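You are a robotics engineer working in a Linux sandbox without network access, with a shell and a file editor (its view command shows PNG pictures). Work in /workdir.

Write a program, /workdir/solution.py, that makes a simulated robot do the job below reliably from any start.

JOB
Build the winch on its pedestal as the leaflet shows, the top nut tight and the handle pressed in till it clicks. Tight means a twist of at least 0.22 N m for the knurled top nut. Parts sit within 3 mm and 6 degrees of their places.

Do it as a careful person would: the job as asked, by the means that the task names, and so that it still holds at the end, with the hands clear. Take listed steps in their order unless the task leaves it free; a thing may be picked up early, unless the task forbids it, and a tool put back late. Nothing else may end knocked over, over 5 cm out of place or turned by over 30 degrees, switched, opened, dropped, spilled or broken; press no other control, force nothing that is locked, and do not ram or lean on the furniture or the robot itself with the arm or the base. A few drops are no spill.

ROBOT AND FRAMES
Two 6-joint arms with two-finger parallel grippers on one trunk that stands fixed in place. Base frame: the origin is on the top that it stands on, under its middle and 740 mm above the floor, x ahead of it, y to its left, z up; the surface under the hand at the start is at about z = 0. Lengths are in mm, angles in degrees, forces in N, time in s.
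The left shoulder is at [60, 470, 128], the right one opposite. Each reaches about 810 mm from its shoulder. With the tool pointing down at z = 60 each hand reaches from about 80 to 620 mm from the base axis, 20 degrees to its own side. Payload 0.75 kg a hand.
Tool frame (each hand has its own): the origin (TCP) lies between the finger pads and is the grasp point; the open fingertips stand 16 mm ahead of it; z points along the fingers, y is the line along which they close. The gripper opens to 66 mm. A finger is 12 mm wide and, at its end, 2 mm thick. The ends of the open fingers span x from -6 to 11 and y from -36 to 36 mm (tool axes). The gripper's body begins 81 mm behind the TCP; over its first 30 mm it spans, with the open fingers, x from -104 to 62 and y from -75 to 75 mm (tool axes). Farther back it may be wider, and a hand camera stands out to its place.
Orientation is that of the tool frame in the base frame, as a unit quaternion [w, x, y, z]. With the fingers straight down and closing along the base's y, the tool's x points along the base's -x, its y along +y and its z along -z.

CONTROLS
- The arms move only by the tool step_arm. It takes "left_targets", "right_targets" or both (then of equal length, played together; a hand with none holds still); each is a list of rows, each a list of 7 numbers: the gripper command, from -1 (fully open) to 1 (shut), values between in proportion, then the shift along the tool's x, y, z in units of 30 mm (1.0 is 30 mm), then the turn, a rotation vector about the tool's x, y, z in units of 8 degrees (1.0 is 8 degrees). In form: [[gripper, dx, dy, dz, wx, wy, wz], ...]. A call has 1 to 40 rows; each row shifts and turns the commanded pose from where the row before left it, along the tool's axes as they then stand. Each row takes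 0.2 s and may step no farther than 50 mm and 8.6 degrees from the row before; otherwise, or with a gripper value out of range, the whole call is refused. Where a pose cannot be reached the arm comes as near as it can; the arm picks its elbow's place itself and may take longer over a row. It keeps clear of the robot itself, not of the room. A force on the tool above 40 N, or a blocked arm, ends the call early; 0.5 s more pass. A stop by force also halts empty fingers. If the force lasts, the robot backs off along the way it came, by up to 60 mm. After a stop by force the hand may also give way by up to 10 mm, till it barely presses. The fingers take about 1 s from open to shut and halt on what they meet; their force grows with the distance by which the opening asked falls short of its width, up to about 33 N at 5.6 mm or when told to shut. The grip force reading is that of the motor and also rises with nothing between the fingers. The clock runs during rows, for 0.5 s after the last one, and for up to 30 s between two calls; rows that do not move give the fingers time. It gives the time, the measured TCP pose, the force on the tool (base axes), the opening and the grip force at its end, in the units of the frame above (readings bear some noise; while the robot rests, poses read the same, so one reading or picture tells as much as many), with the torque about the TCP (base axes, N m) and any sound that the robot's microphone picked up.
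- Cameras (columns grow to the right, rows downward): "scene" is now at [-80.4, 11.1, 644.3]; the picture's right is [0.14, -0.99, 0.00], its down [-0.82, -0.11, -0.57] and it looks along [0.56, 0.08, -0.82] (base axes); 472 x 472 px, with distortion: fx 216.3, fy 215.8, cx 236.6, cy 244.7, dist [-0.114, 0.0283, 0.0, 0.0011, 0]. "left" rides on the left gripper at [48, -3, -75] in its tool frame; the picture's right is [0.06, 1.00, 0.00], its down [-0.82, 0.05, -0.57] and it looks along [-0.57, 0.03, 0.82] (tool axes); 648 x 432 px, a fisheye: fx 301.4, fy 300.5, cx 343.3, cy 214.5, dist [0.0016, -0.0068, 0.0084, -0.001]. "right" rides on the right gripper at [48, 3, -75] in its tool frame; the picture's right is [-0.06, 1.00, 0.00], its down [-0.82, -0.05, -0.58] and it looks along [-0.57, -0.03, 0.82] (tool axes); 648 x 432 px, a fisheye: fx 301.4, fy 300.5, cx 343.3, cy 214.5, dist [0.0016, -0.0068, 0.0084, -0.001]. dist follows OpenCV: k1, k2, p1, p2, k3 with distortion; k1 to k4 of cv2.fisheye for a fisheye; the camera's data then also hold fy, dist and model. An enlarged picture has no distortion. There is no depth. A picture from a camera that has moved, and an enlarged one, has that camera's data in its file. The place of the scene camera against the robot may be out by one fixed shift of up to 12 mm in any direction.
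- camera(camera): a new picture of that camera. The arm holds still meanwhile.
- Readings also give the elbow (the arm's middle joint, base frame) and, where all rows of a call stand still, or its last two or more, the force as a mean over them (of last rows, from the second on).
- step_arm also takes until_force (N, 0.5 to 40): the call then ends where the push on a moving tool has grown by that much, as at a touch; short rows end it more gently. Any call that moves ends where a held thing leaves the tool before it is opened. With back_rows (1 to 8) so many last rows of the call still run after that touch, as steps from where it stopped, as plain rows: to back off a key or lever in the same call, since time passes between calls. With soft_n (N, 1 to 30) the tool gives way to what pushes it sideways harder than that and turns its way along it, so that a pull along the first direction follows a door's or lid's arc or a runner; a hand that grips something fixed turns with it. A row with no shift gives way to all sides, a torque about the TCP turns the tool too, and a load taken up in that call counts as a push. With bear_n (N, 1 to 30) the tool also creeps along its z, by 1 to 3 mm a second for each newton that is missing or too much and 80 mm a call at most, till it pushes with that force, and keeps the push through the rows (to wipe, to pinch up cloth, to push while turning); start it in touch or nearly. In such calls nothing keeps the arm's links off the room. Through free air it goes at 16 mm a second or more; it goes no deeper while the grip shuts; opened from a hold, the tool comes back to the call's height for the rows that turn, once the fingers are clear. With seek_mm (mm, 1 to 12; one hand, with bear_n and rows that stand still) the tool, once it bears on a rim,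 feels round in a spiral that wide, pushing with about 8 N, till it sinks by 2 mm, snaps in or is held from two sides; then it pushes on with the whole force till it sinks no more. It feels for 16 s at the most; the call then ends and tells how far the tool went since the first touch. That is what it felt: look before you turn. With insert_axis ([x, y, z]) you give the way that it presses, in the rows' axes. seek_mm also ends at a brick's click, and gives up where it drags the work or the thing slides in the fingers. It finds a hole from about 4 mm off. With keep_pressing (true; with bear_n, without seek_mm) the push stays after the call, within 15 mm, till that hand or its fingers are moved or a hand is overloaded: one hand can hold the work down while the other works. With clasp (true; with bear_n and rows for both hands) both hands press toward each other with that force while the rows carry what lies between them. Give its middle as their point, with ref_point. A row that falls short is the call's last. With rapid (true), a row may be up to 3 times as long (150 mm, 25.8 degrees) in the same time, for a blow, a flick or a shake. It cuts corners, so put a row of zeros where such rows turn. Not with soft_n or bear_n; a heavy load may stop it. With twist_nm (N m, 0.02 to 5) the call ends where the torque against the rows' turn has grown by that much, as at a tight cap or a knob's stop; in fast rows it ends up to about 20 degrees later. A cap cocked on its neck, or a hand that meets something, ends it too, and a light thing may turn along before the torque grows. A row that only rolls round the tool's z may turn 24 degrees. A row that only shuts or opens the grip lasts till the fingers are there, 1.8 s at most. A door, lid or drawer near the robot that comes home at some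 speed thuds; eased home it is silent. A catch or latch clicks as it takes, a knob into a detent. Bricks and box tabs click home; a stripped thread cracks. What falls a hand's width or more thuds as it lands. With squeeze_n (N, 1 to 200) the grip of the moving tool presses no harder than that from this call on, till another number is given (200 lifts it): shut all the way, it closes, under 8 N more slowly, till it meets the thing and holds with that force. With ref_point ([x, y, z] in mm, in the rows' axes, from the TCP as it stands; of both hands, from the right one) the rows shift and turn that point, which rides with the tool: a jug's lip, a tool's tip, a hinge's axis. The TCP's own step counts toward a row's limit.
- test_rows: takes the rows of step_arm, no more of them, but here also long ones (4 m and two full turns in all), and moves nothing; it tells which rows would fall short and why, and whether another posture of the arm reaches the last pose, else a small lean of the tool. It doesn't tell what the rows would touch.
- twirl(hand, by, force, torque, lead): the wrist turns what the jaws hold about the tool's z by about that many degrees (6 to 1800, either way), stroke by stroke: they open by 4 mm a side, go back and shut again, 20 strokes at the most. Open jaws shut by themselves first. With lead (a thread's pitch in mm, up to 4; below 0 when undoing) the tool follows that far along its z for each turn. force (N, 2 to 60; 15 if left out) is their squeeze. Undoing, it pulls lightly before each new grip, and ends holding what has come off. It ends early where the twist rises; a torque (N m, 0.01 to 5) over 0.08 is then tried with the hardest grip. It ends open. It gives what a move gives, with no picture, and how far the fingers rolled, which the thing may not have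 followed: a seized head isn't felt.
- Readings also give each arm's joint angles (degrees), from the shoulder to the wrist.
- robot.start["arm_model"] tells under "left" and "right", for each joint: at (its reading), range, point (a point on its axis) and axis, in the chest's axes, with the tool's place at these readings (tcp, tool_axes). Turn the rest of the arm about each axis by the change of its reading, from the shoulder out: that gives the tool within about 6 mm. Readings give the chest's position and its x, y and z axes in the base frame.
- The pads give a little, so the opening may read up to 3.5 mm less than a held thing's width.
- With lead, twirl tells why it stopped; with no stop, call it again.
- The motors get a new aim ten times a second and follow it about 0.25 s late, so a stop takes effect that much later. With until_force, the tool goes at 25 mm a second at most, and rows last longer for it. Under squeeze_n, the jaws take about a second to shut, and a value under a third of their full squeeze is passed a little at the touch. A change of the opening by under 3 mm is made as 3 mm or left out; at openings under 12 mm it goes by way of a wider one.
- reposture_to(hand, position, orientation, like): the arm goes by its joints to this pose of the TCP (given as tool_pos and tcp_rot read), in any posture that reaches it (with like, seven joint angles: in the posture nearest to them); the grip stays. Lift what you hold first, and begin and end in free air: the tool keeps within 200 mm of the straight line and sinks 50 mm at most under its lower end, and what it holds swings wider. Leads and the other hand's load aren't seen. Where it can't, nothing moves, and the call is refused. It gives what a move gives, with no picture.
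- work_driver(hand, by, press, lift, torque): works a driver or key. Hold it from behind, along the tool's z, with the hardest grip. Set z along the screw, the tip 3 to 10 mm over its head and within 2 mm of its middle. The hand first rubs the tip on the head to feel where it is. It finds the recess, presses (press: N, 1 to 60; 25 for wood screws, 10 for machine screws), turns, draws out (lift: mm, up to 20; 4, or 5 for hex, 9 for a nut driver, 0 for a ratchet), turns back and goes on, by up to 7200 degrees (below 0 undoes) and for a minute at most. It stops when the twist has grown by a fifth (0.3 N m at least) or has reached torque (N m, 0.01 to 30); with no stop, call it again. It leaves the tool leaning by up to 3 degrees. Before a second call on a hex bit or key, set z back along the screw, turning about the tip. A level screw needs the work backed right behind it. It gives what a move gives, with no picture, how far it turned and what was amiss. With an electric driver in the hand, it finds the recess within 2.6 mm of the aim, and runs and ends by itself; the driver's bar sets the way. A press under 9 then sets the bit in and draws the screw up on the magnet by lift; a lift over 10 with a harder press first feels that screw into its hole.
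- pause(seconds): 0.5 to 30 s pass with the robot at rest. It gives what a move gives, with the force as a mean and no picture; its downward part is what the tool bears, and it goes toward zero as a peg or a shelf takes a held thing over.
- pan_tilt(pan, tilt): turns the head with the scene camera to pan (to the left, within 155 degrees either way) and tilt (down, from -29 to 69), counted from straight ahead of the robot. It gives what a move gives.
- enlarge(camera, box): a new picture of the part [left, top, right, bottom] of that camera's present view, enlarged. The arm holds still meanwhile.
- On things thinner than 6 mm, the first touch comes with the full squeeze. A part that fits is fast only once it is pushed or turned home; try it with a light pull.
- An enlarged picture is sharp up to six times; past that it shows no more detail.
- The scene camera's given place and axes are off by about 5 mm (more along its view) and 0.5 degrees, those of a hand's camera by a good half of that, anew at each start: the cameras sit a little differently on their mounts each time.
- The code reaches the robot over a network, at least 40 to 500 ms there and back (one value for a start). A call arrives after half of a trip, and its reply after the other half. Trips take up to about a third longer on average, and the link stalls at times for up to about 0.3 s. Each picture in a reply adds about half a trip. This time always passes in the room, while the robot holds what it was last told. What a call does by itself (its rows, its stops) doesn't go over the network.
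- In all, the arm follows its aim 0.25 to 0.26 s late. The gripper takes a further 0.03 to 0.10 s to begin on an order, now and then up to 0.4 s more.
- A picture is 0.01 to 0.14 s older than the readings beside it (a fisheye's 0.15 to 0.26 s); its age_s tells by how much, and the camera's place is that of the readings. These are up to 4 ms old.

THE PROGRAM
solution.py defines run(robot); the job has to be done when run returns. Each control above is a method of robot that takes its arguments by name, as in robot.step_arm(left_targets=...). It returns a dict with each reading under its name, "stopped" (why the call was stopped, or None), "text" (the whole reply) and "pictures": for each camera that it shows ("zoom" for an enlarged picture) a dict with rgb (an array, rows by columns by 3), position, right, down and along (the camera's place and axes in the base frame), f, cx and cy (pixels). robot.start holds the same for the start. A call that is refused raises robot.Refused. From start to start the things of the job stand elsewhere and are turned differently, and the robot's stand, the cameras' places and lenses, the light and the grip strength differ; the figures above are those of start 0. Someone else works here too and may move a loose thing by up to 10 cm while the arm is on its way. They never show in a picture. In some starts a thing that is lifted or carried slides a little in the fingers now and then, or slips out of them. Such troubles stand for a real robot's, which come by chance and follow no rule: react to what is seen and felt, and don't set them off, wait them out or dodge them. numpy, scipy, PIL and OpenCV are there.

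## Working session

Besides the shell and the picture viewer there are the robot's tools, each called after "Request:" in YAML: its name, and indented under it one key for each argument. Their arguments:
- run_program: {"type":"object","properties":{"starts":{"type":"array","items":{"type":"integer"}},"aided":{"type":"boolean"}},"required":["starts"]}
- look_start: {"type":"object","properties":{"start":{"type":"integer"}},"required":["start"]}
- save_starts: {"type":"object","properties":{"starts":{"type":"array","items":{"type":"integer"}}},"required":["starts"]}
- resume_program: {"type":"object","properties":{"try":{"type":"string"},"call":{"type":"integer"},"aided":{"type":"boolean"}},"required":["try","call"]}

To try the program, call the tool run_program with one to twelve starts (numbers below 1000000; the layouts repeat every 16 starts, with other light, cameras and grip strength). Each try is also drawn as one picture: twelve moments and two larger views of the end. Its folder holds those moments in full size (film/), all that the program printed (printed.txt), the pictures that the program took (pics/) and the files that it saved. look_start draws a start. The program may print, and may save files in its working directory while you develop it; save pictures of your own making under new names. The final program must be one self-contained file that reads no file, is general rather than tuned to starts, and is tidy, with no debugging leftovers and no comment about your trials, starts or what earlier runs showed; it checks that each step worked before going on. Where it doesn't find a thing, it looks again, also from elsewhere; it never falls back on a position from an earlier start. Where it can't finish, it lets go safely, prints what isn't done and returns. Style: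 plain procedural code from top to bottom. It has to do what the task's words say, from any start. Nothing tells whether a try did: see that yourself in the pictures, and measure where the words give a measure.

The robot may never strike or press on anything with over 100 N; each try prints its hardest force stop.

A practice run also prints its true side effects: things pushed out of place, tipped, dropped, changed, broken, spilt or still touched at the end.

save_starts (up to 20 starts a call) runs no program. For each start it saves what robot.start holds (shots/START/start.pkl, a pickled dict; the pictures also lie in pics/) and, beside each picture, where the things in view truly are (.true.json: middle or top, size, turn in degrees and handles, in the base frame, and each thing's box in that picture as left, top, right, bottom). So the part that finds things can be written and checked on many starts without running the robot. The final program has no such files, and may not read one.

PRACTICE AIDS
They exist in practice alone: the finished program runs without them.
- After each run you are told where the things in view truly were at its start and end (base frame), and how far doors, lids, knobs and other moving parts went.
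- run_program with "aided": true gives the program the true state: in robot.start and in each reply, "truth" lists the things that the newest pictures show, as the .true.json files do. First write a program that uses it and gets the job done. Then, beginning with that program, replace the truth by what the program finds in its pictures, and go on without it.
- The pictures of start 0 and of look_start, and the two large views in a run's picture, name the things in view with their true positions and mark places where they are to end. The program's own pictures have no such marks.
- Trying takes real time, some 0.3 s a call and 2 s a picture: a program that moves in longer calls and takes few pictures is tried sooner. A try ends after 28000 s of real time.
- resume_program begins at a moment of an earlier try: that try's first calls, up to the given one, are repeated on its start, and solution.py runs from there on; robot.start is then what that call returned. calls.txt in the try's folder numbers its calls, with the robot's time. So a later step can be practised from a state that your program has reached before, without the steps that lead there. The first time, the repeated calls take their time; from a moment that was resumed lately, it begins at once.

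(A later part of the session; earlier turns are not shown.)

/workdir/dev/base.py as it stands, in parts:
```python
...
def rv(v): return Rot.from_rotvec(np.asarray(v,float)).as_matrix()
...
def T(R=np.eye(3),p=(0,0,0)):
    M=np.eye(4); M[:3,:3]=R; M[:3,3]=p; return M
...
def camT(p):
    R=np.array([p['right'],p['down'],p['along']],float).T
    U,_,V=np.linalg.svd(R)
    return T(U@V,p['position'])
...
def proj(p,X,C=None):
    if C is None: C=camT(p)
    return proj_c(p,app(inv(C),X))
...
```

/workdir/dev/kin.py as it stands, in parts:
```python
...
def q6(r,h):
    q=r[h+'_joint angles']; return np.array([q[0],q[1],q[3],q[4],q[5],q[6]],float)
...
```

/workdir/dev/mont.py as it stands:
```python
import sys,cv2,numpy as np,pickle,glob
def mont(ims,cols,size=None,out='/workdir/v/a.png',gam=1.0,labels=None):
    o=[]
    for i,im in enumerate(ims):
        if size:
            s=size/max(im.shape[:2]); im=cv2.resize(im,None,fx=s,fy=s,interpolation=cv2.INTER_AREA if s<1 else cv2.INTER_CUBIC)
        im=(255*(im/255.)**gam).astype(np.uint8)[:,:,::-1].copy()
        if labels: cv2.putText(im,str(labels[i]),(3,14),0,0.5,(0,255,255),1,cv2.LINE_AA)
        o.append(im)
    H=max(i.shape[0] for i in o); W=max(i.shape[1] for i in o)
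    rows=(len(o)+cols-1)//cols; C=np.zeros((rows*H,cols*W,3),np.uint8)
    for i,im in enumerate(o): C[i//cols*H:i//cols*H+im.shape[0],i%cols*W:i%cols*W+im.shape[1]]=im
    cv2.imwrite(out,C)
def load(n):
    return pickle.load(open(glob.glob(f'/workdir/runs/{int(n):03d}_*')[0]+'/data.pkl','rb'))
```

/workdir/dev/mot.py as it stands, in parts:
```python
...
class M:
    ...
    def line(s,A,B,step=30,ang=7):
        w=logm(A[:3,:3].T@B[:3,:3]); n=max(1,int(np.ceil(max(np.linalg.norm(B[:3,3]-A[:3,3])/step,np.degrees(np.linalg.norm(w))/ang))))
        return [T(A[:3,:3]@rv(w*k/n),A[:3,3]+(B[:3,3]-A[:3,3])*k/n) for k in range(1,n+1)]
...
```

View /workdir/v/a.png

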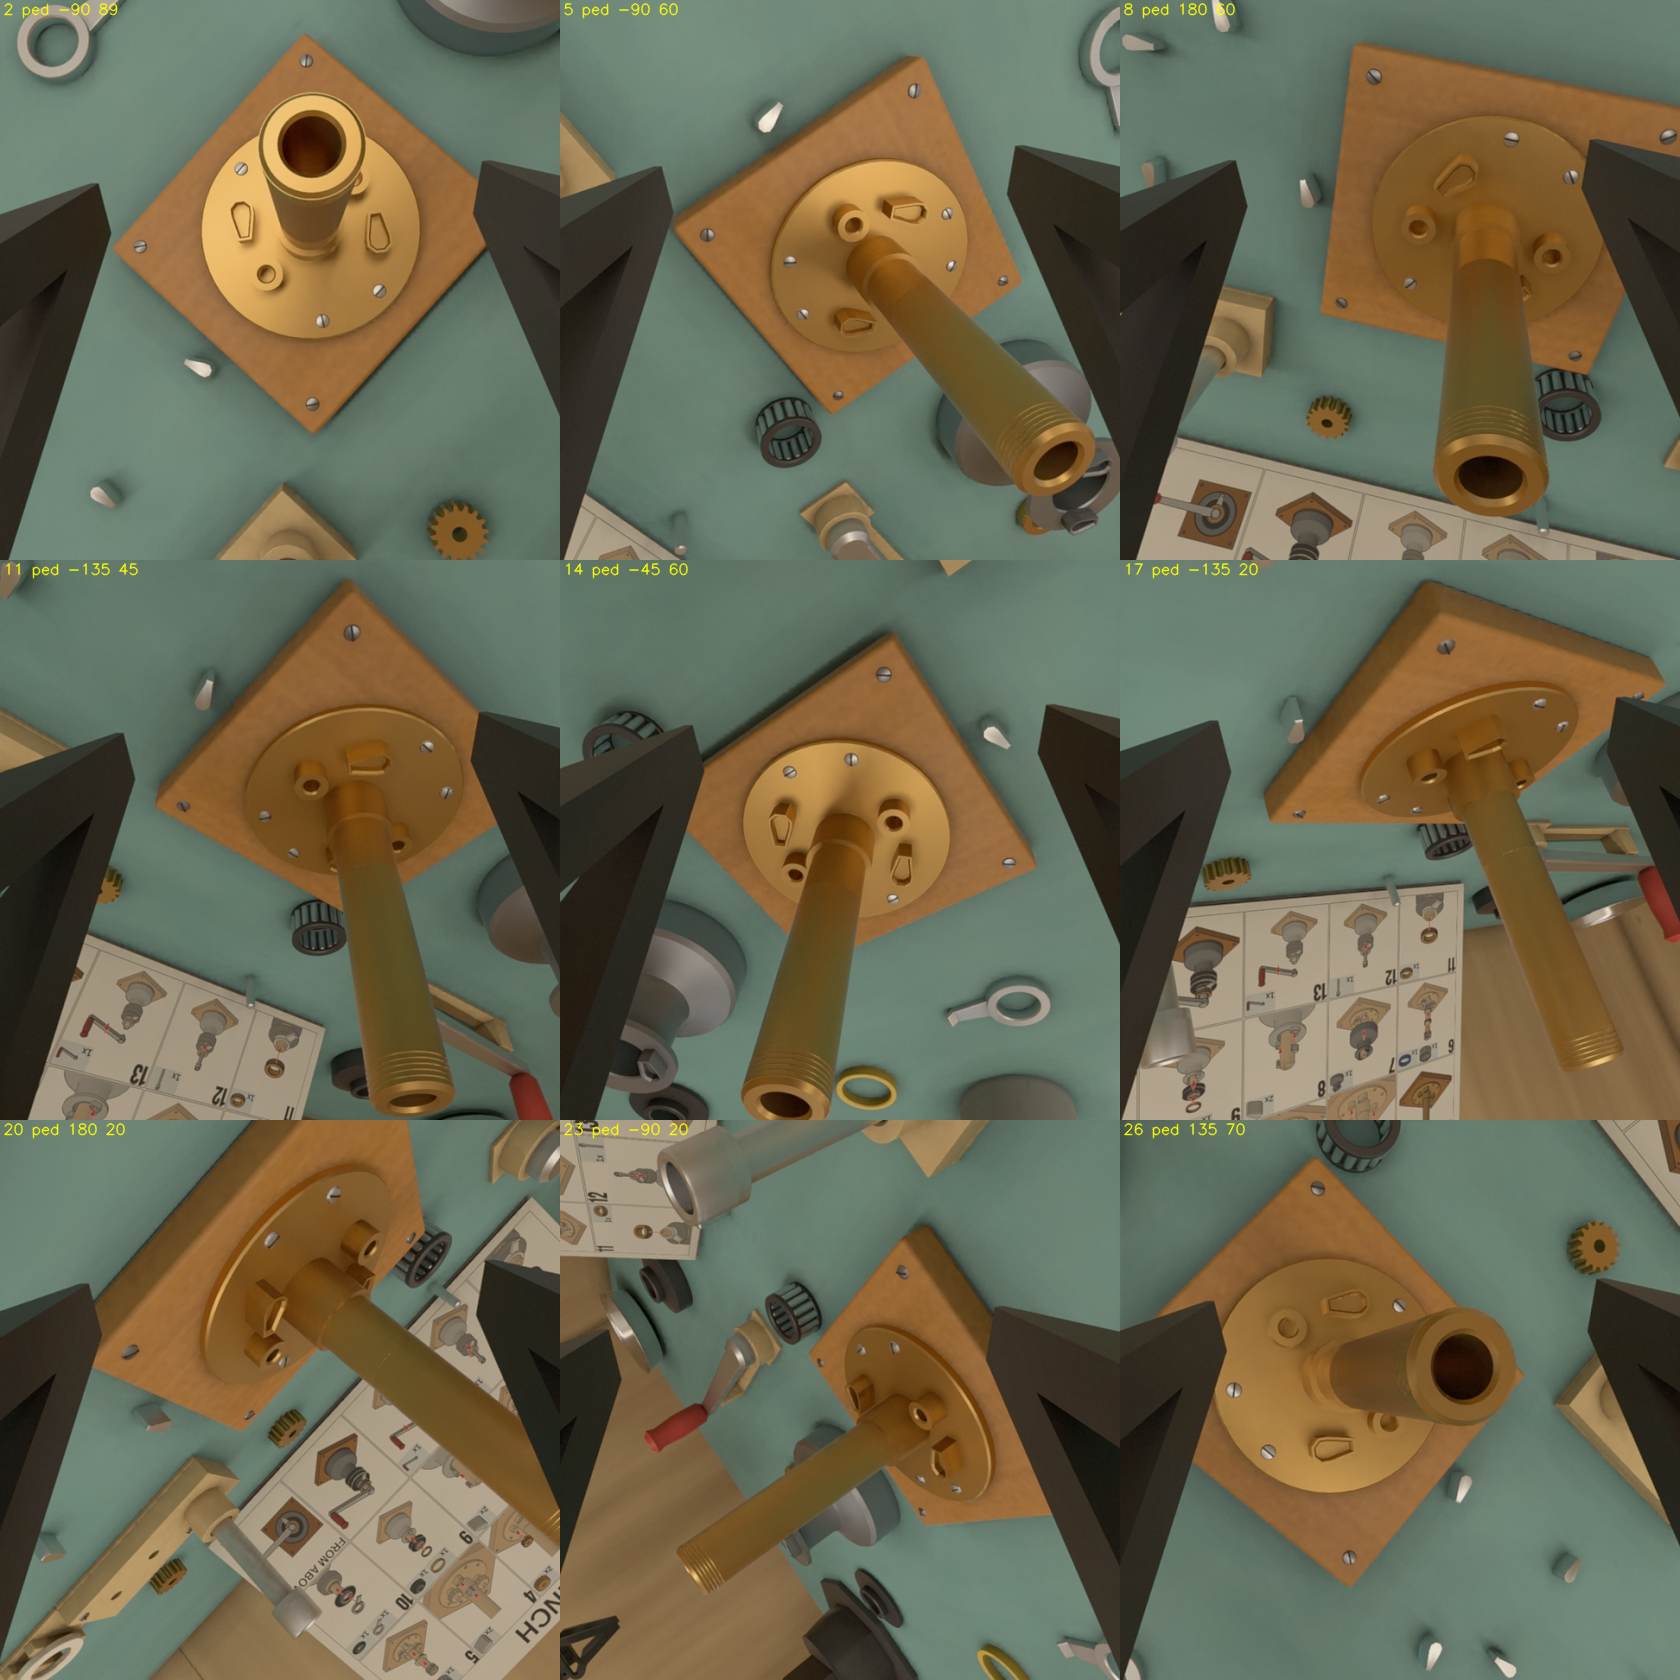

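View /workdir/v/b.png

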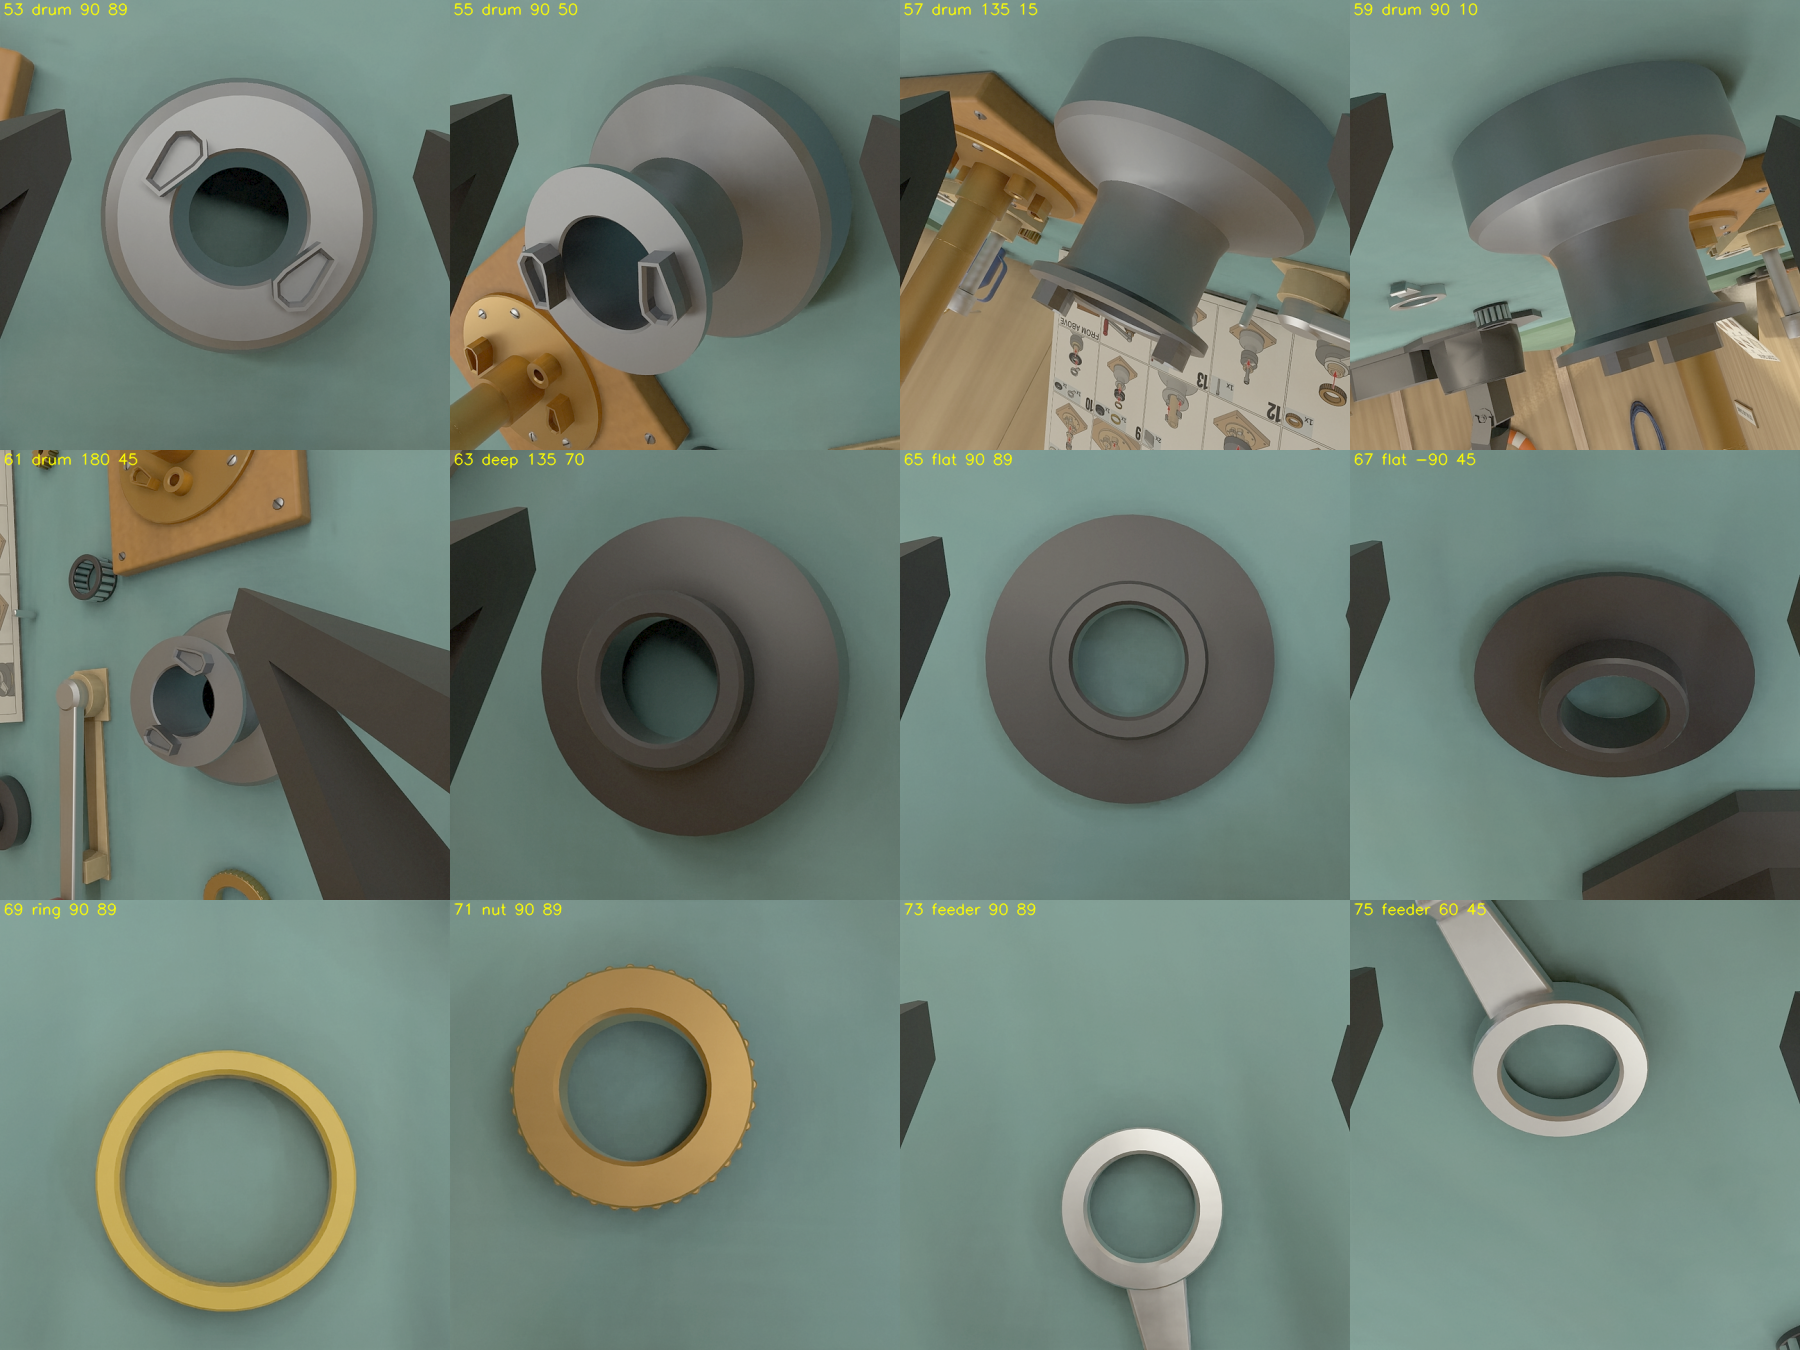

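View /workdir/v/c.png

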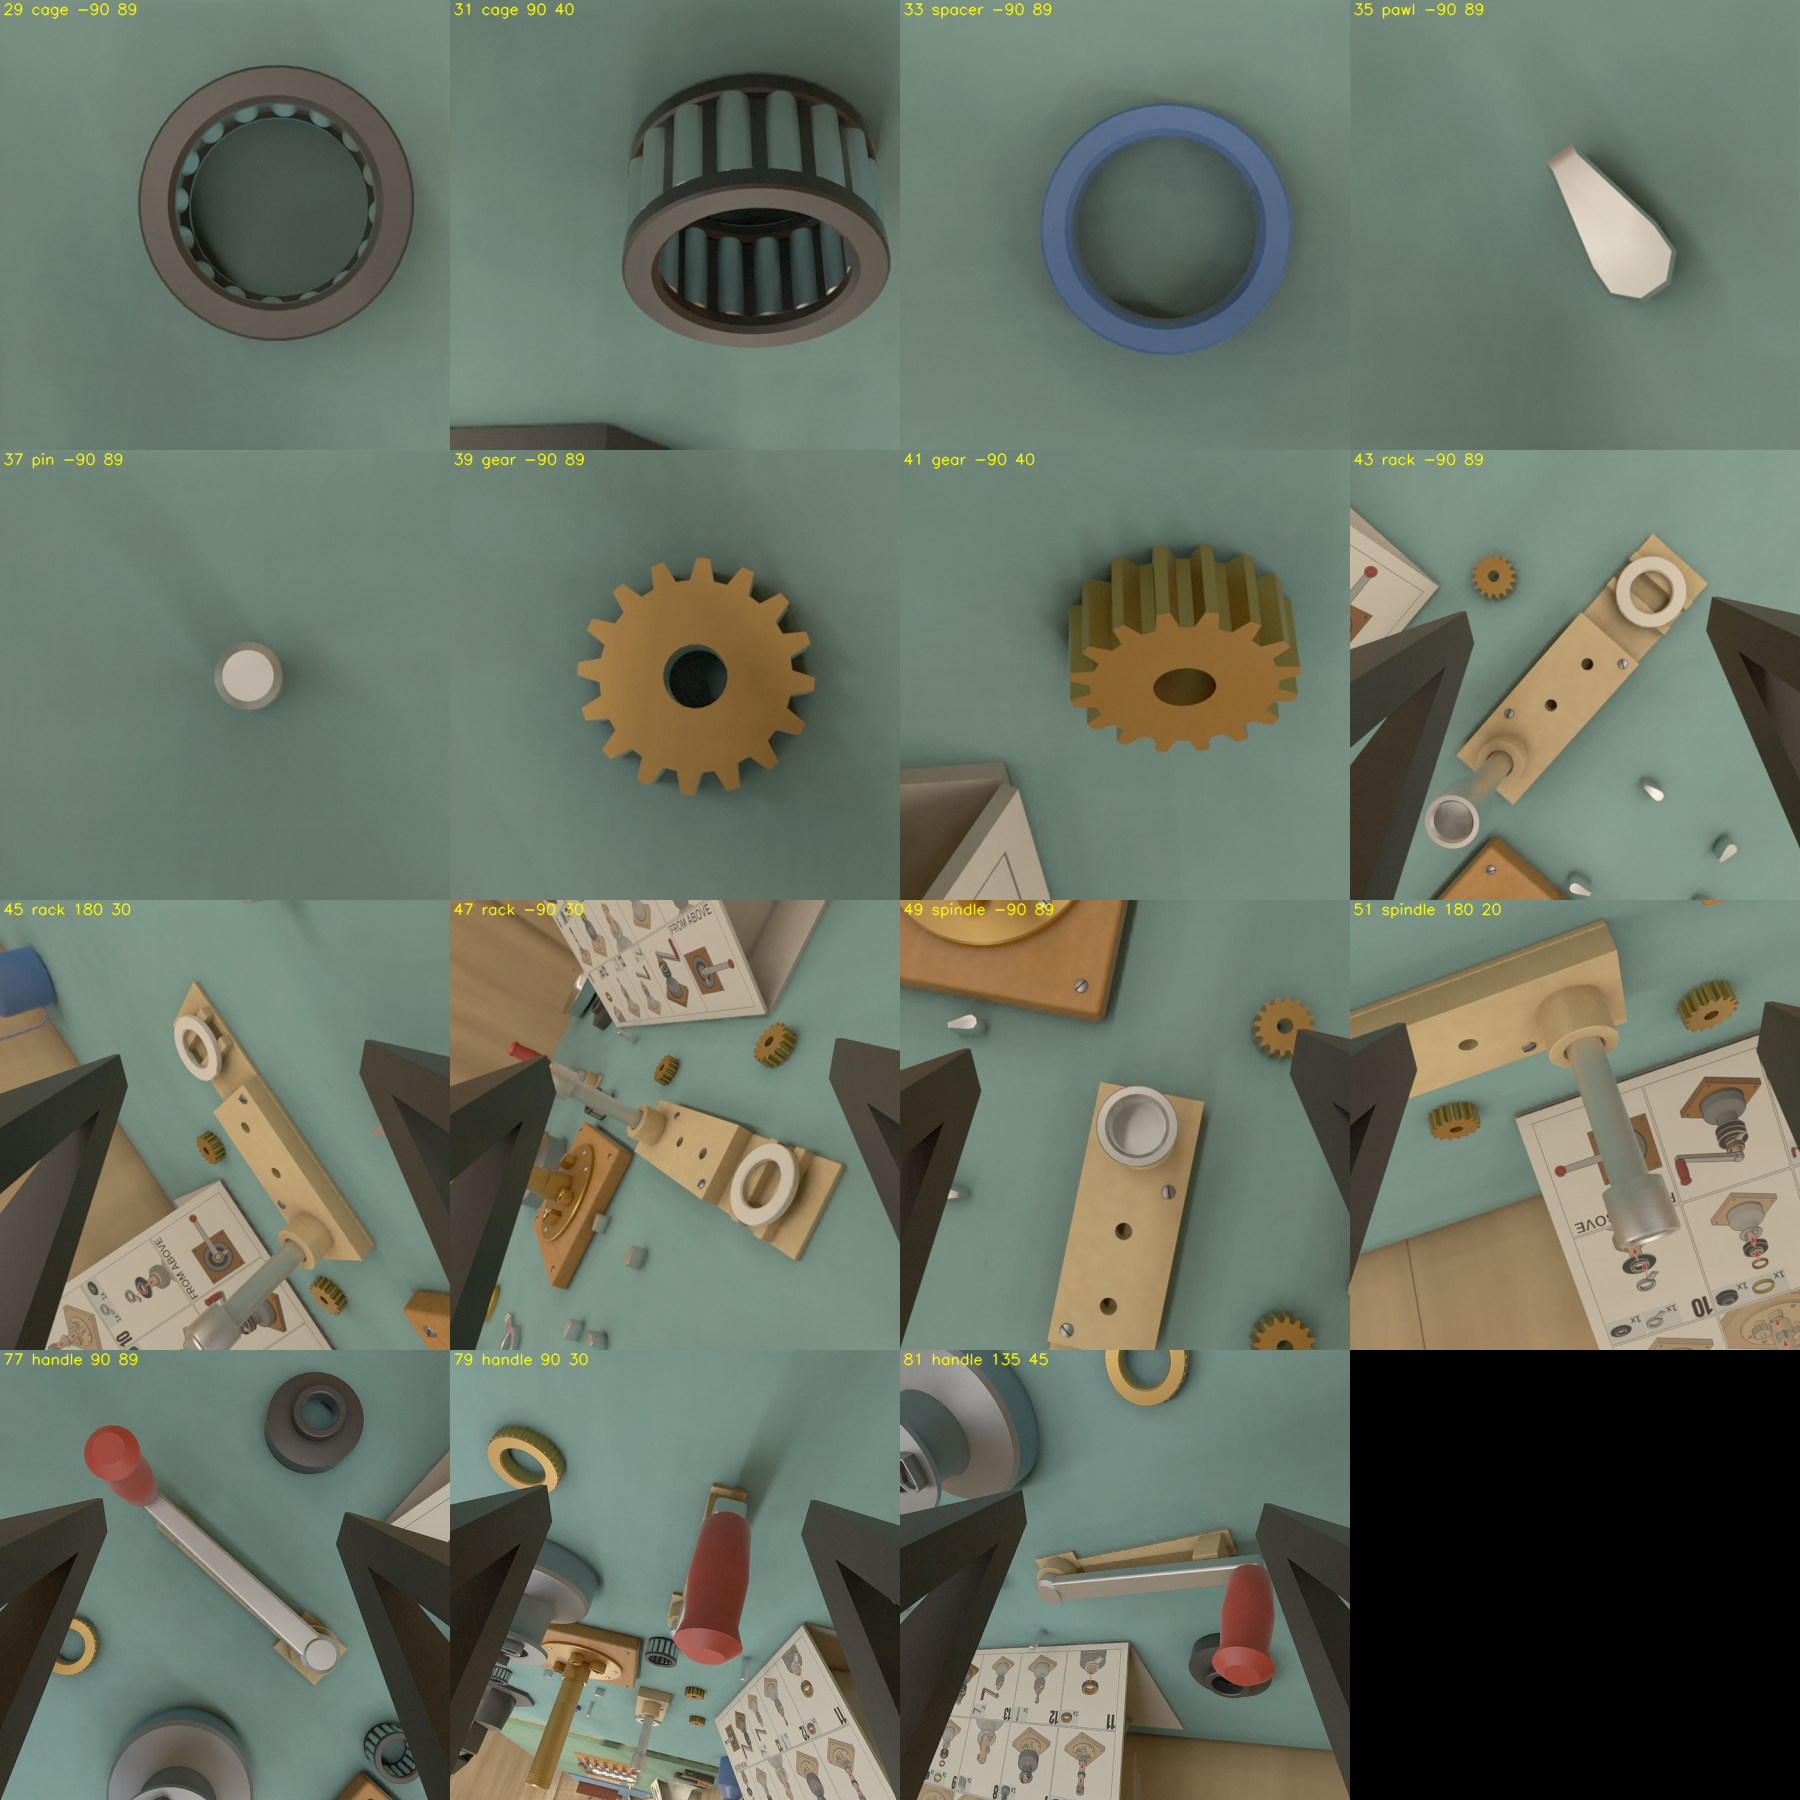

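```bash
cd /workdir
cd dev; cat > ped1.py <<'EOF'
from mot import *
from mont import *
D=load(7); P=D['pics']
idx=[i for i,p in enumerate(P) if p['tag'].startswith('ped')]
def blobs(p):
    im=cv2.GaussianBlur(p['rgb'].astype(np.float32),(0,0),1)+3
    c=np.log(im[...,0]/im[...,2])
    m=(c<0.55).astype(np.uint8)
    m=cv2.morphologyEx(m,cv2.MORPH_CLOSE,np.ones((3,3)))
    n,l,st,ce=cv2.connectedComponentsWithStats(m)
    return np.array([ce[i] for i in range(1,n) if 40<st[i,4]<1500 and st[i,4]>0.5*st[i,2]*st[i,3]])
def model(g):
    s,zs,rf,zf=g
    return np.array([[x*s,y*s,zs] for x in(-1,1) for y in(-1,1)]+[[rf*np.cos(a),rf*np.sin(a),zf] for a in np.radians([180,135,0,-45])])+[350,-80,0]
g0=[63,20,48,24]
obs=[];ims=[]
import itertools
for i in idx:
    p=P[i]; B=blobs(p); C=camT(p); X=model(g0); U=proj(p,X,C)
    best=(0,)
    if len(B)<3: continue
    for a in range(len(B)):
        for k in range(8):
            if np.linalg.norm(B[a]-U[k])>0.15*p['f']: continue
            for rot in np.radians(np.arange(-6,7,2)):
              for sc in (0.92,1,1.08):
                R=sc*np.array([[np.cos(rot),-np.sin(rot)],[np.sin(rot),np.cos(rot)]])
                V=(U-U[k])@R.T+B[a]; d=np.linalg.norm(V[:,None]-B[None],axis=2)
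                s=np.exp(-(d.min(1)/(0.015*p['f']))**2).sum()
                if s>best[0]: best=(s,[(k2,d[k2].argmin()) for k2 in range(8) if d[k2].min()<0.03*p['f']])
    print(i,p['tag'],len(B),round(best[0],1),len(best[1]))
    if len(best[1])>=4: obs.append((i,[k for k,_ in best[1]],B[[b for _,b in best[1]]]))
def Cof(i,x): C=camT(P[i]); return T(rv(x[:3])@C[:3,:3],C[:3,3]+x[3:])
def res(x):
    X=model([63,20,x[0],x[1]]); X[4:,:2]+=x[2:10].reshape(4,2); X[:4,0]+=x[10]*np.array([-1,-1,1,1])
    return np.concatenate([(proj(P[i],X[k],Cof(i,x[11+6*j:17+6*j]))-B).ravel() for j,(i,k,B) in enumerate(obs)]+[x[2:10]*0.1,x[11:]*np.tile([1]*3+[.003]*3,len(obs))])
o=least_squares(res,np.r_[48,24,np.zeros(9+6*len(obs))],loss='soft_l1',f_scale=0.5,x_scale='jac')
print(o.x[:11],np.median(np.abs(o.fun)))
out={}
for j,(i,k,B) in enumerate(obs):
    x=o.x[11+6*j:17+6*j]; print(i,P[i]['tag'],np.degrees(x[:3]),x[3:],q6(P[i]['r'],'right')); out[i]=Cof(i,x)
pickle.dump(out,open('ped_cams.pkl','wb'))
EOF
python3 ped1.py
```

```text
2 ped -90 89 6 4.0 6
3 pedz -90 89 5 3.5 5
5 ped -90 60 8 4.9 8
6 pedz -90 60 4 2.9 4
8 ped 180 60 8 1.7 2
9 pedz 180 60 4 1.9 2
11 ped -135 45 6 3.7 6
12 pedz -135 45 4 2.3 3
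14 ped -45 60 6 2.8 5
15 pedz -45 60 3 2.5 3
17 ped -135 20 5 2.6 4
18 pedz -135 20 7 2.8 4
20 ped 180 20 7 1.8 2
21 pedz 180 20 6 2.0 2
23 ped -90 20 7 3.7 5
24 pedz -90 20 8 4.8 7
26 ped 135 70 6 2.1 3
[45.56 24.19 -0.22  0.06 -2.92 -2.8  -0.07  0.41  2.61  3.06 -4.15] 0.08926291830998606
2 ped -90 89 [-0.53  2.02 -2.53] [ 15.85 -27.44 -34.26] [ 39.4  27.7  54.1  36.1 101.1  88.1]
3 pedz -90 89 [-4.7   5.1  -2.35] [ 30.92  -7.8  -37.25] [ 39.4  27.7  54.1  36.1 101.1  88.1]
5 ped -90 60 [ 0.24  0.86 -3.47] [ 16.46 -12.06 -30.75] [ 40.8  21.9  66.5  10.4 106.7 -24.6]
6 pedz -90 60 [-0.65  2.27 -2.96] [ 22.83 -10.69 -25.38] [ 40.8  21.9  66.5  10.4 106.7 -24.6]
11 ped -135 45 [ 1.45  1.37 -4.01] [ 32.21 -11.54 -29.35] [ 57.7  -5.3 105.5  -2.3  71.    9.3]
14 ped -45 60 [ 1.86  1.13 -3.52] [  4.62 -17.97 -31.45] [  44.    20.3   68.1   -4.    84.8 -107.5]
17 ped -135 20 [ 1.8   3.02 -3.68] [ 44.37  -2.72 -17.74] [ 59.4 -30.5 145.9   0.4  28.2  20.4]
18 pedz -135 20 [0.21 8.33 5.28] [ 38.8   29.93 -33.07] [ 59.4 -30.5 145.9   0.4  28.2  20.4]
23 ped -90 20 [ 3.27  2.31 -3.11] [ 19.17   5.32 -19.93] [  16.6  -21.1  142.3   74.6   31.  -175.1]
24 pedz -90 20 [ 3.19  2.16 -3.31] [ 17.67   5.12 -19.62] [  16.6  -21.1  142.3   74.6   31.  -175.1]
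```

```bash
cd /workdir/dev; python3 - <<'EOF'
import re
s=open('ped1.py').read()
s=s.replace("[180,135,0,-45]","[180,140,0,-40]").replace("[350,-80,0]","[320,-48,0]").replace("g0=[63,20,48,24]","g0=[70,20,53,24]").replace("[63,20,x[0]","[70,20,x[0]").replace("np.r_[48,24","np.r_[53,24")
open('ped1.py','w').write(s)
EOF
python3 ped1.py
```

```text
2 ped -90 89 6 3.8 6
3 pedz -90 89 5 3.4 5
5 ped -90 60 8 6.1 8
6 pedz -90 60 4 3.2 4
8 ped 180 60 8 3.3 6
9 pedz 180 60 4 2.0 3
11 ped -135 45 6 3.8 5
12 pedz -135 45 4 2.9 3
14 ped -45 60 6 4.0 5
15 pedz -45 60 3 2.9 3
17 ped -135 20 5 3.5 5
18 pedz -135 20 7 3.0 4
20 ped 180 20 7 3.3 4
21 pedz 180 20 6 2.8 3
23 ped -90 20 7 4.6 5
24 pedz -90 20 8 6.2 7
26 ped 135 70 6 4.0 5
[50.58 24.76 -0.08 -0.04 -0.04 -0.01 -0.15 -0.01 -0.09 -0.17 -4.82] 0.049728761784172605
2 ped -90 89 [-0.22  2.51 -2.62] [-8.84 -0.57 -4.5 ] [ 39.4  27.7  54.1  36.1 101.1  88.1]
3 pedz -90 89 [-4.26  5.48 -2.42] [ 7.22 20.51 -7.5 ] [ 39.4  27.7  54.1  36.1 101.1  88.1]
5 ped -90 60 [ 0.46  0.92 -3.5 ] [-10.96   3.27  -6.42] [ 40.8  21.9  66.5  10.4 106.7 -24.6]
6 pedz -90 60 [-0.63  2.71 -2.89] [-1.84  5.76 -0.4 ] [ 40.8  21.9  66.5  10.4 106.7 -24.6]
8 ped 180 60 [ 0.73  0.94 -3.37] [-6.56 -2.01 -6.02] [ 63.   24.   62.4  -0.1 105.   47. ]
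11 ped -135 45 [ 1.45  1.59 -4.01] [-7.87  4.5  -7.28] [ 57.7  -5.3 105.5  -2.3  71.    9.3]
14 ped -45 60 [ 2.    1.4  -3.52] [-13.3   1.5  -8.3] [  44.    20.3   68.1   -4.    84.8 -107.5]
17 ped -135 20 [ 1.92  2.81 -4.04] [-4.14  8.34 -5.41] [ 59.4 -30.5 145.9   0.4  28.2  20.4]
18 pedz -135 20 [ 1.81  3.25 -3.71] [-3.74  5.99 -2.7 ] [ 59.4 -30.5 145.9   0.4  28.2  20.4]
20 ped 180 20 [ 1.87  2.9  -3.69] [ 2.53 -1.81 -4.35] [ 96.5   1.3 122.9 -61.3  50.  162. ]
23 ped -90 20 [ 3.24  2.39 -3.17] [-8.73  7.52 -3.18] [  16.6  -21.1  142.3   74.6   31.  -175.1]
24 pedz -90 20 [ 3.28  2.22 -3.3 ] [-10.08   7.25  -3.65] [  16.6  -21.1  142.3   74.6   31.  -175.1]
26 ped 135 70 [ 2.38  2.32 -3.12] [ -6.89  -3.64 -10.13] [  72.6   13.3   80.   -33.8   66.6 -154.2]
```

```bash
cd /workdir/dev; cat >> mont.py <<'EOF'
from base import proj
def rect(p,C,O,ex,ey,xr,yr,ppm=8,grid=10,gam=0.7):
    xs=np.arange(xr[0],xr[1],1/ppm); ys=np.arange(yr[1],yr[0],-1/ppm)
    X=np.array(O,float)+xs[None,:,None]*np.array(ex,float)+ys[:,None,None]*np.array(ey,float)
    U=proj(p,X,C).astype(np.float32)
    im=cv2.remap(p['rgb'],U[...,0],U[...,1],cv2.INTER_CUBIC)
    im=(255*(im/255.)**gam).astype(np.uint8); ov=im.copy()
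    for x in np.arange(np.ceil(xr[0]/grid)*grid,xr[1],grid):
        u=int(round((x-xr[0])*ppm)); cv2.line(ov,(u,0),(u,im.shape[0]),(0,0,255),1); cv2.putText(im,'%g'%x,(u+2,im.shape[0]-4),0,0.35,(255,255,255),1,cv2.LINE_AA)
    for y in np.arange(np.ceil(yr[0]/grid)*grid,yr[1],grid):
        v=int(round((yr[1]-y)*ppm)); cv2.line(ov,(0,v),(im.shape[1],v),(0,0,255),1); cv2.putText(im,'%g'%y,(2,v-2),0,0.35,(255,255,255),1,cv2.LINE_AA)
    return cv2.addWeighted(im,0.7,ov,0.3,0)
def side(p,C,O,xr,yr,**k):
    d=C[:2,3]-np.array(O[:2]); d/=np.linalg.norm(d)
    return rect(p,C,O,[-d[1],d[0],0],[0,0,1],xr,yr,**k)
EOF
python3 -c "
from mont import *
P=load(7)['pics']; C=pickle.load(open('ped_cams.pkl','rb'))
O=np.array([320,-48,0.])
ims=[side(P[17],C[17],O,(-50,50),(0,195),ppm=5),side(P[23],C[23],O,(-50,50),(0,195),ppm=5),rect(P[2],C[2],O+[0,0,35],[0,-1,0],[1,0,0],(-60,60),(-60,60),ppm=8)]
cv2.imwrite('/workdir/v/a.png',np.hstack([cv2.copyMakeBorder(i,0,980-i.shape[0],0,0,0) for i in ims])[:,:,::-1])
"
```

```text
(no output)
```

View /workdir/v/a.png

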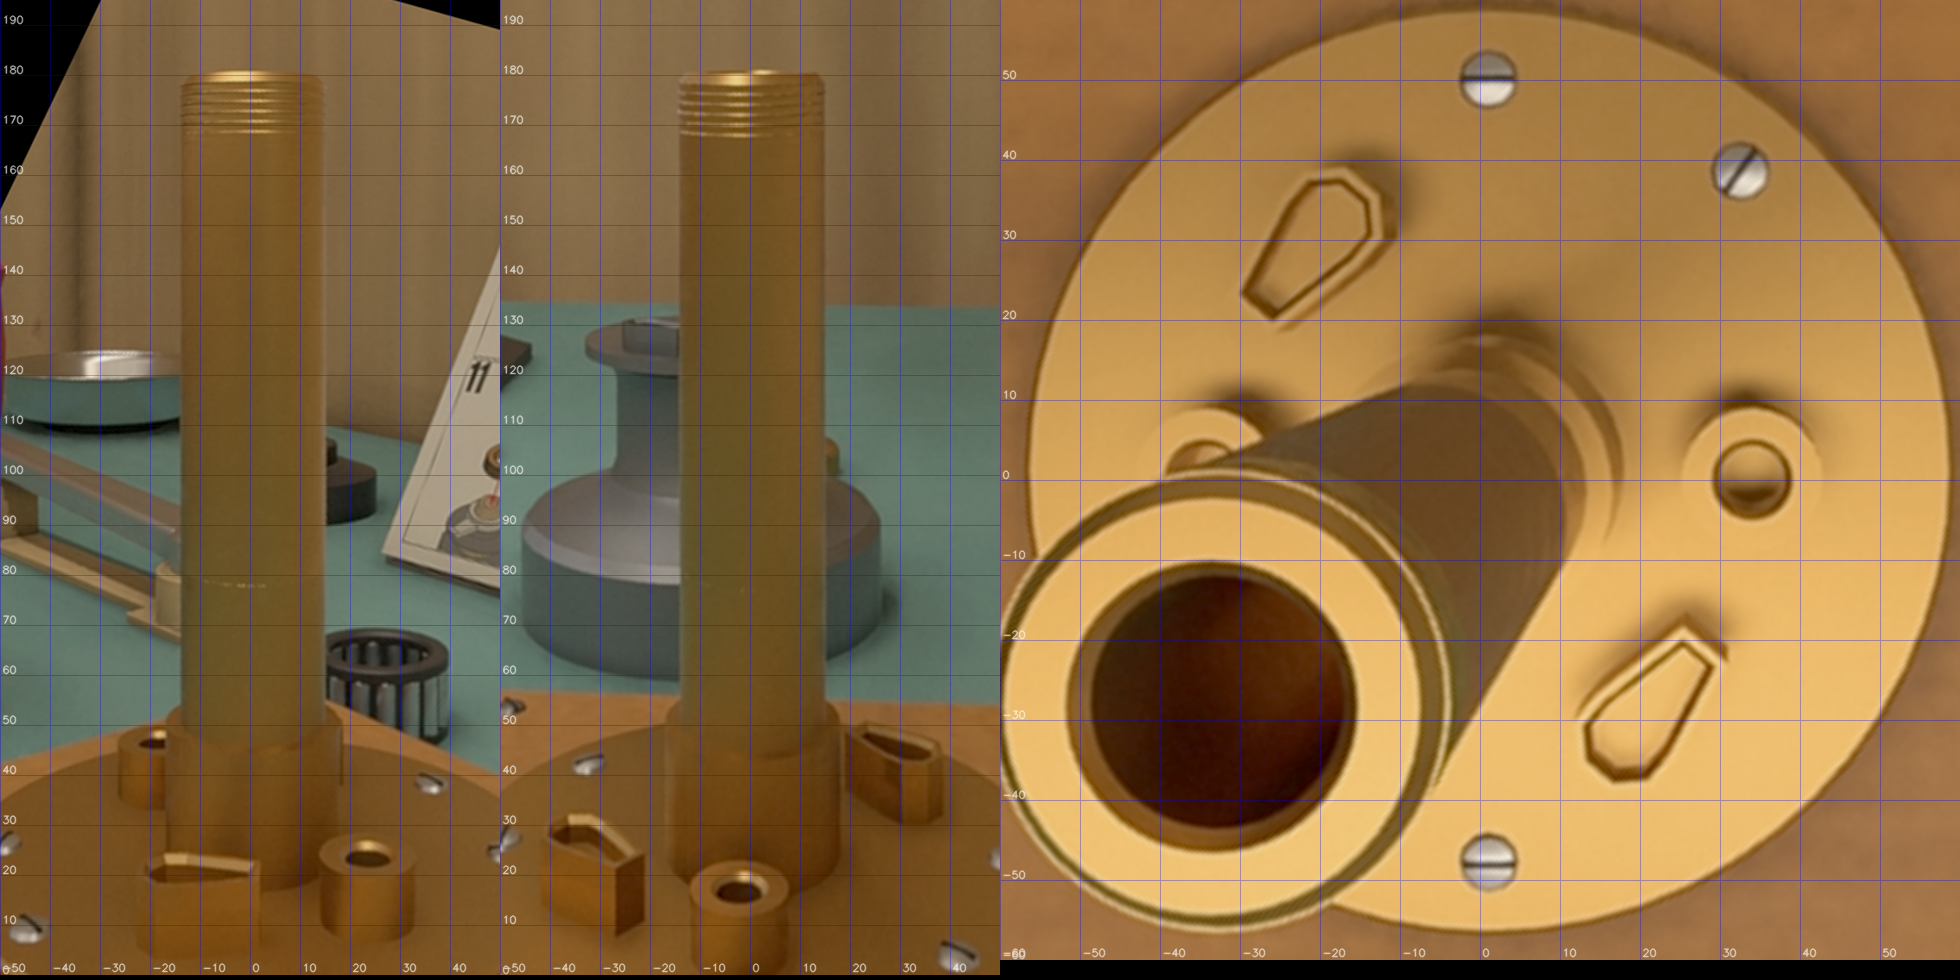

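```bash
cd /workdir/dev; python3 -c "
from mont import *
P=load(7)['pics']; C=pickle.load(open('ped_cams.pkl','rb'))
O=np.array([320,-48,0.])
ims=[rect(P[1],C[2],O+[0,0,13],[0,-1,0],[1,0,0],(-130,260),(-130,260),ppm=2.5),rect(P[4],C[5],O+[0,0,13],[0,-1,0],[1,0,0],(-130,260),(-130,260),ppm=2.5)]
cv2.imwrite('/workdir/v/a.png',np.hstack(ims)[:,:,::-1])
"
```

```text
(no output)
```

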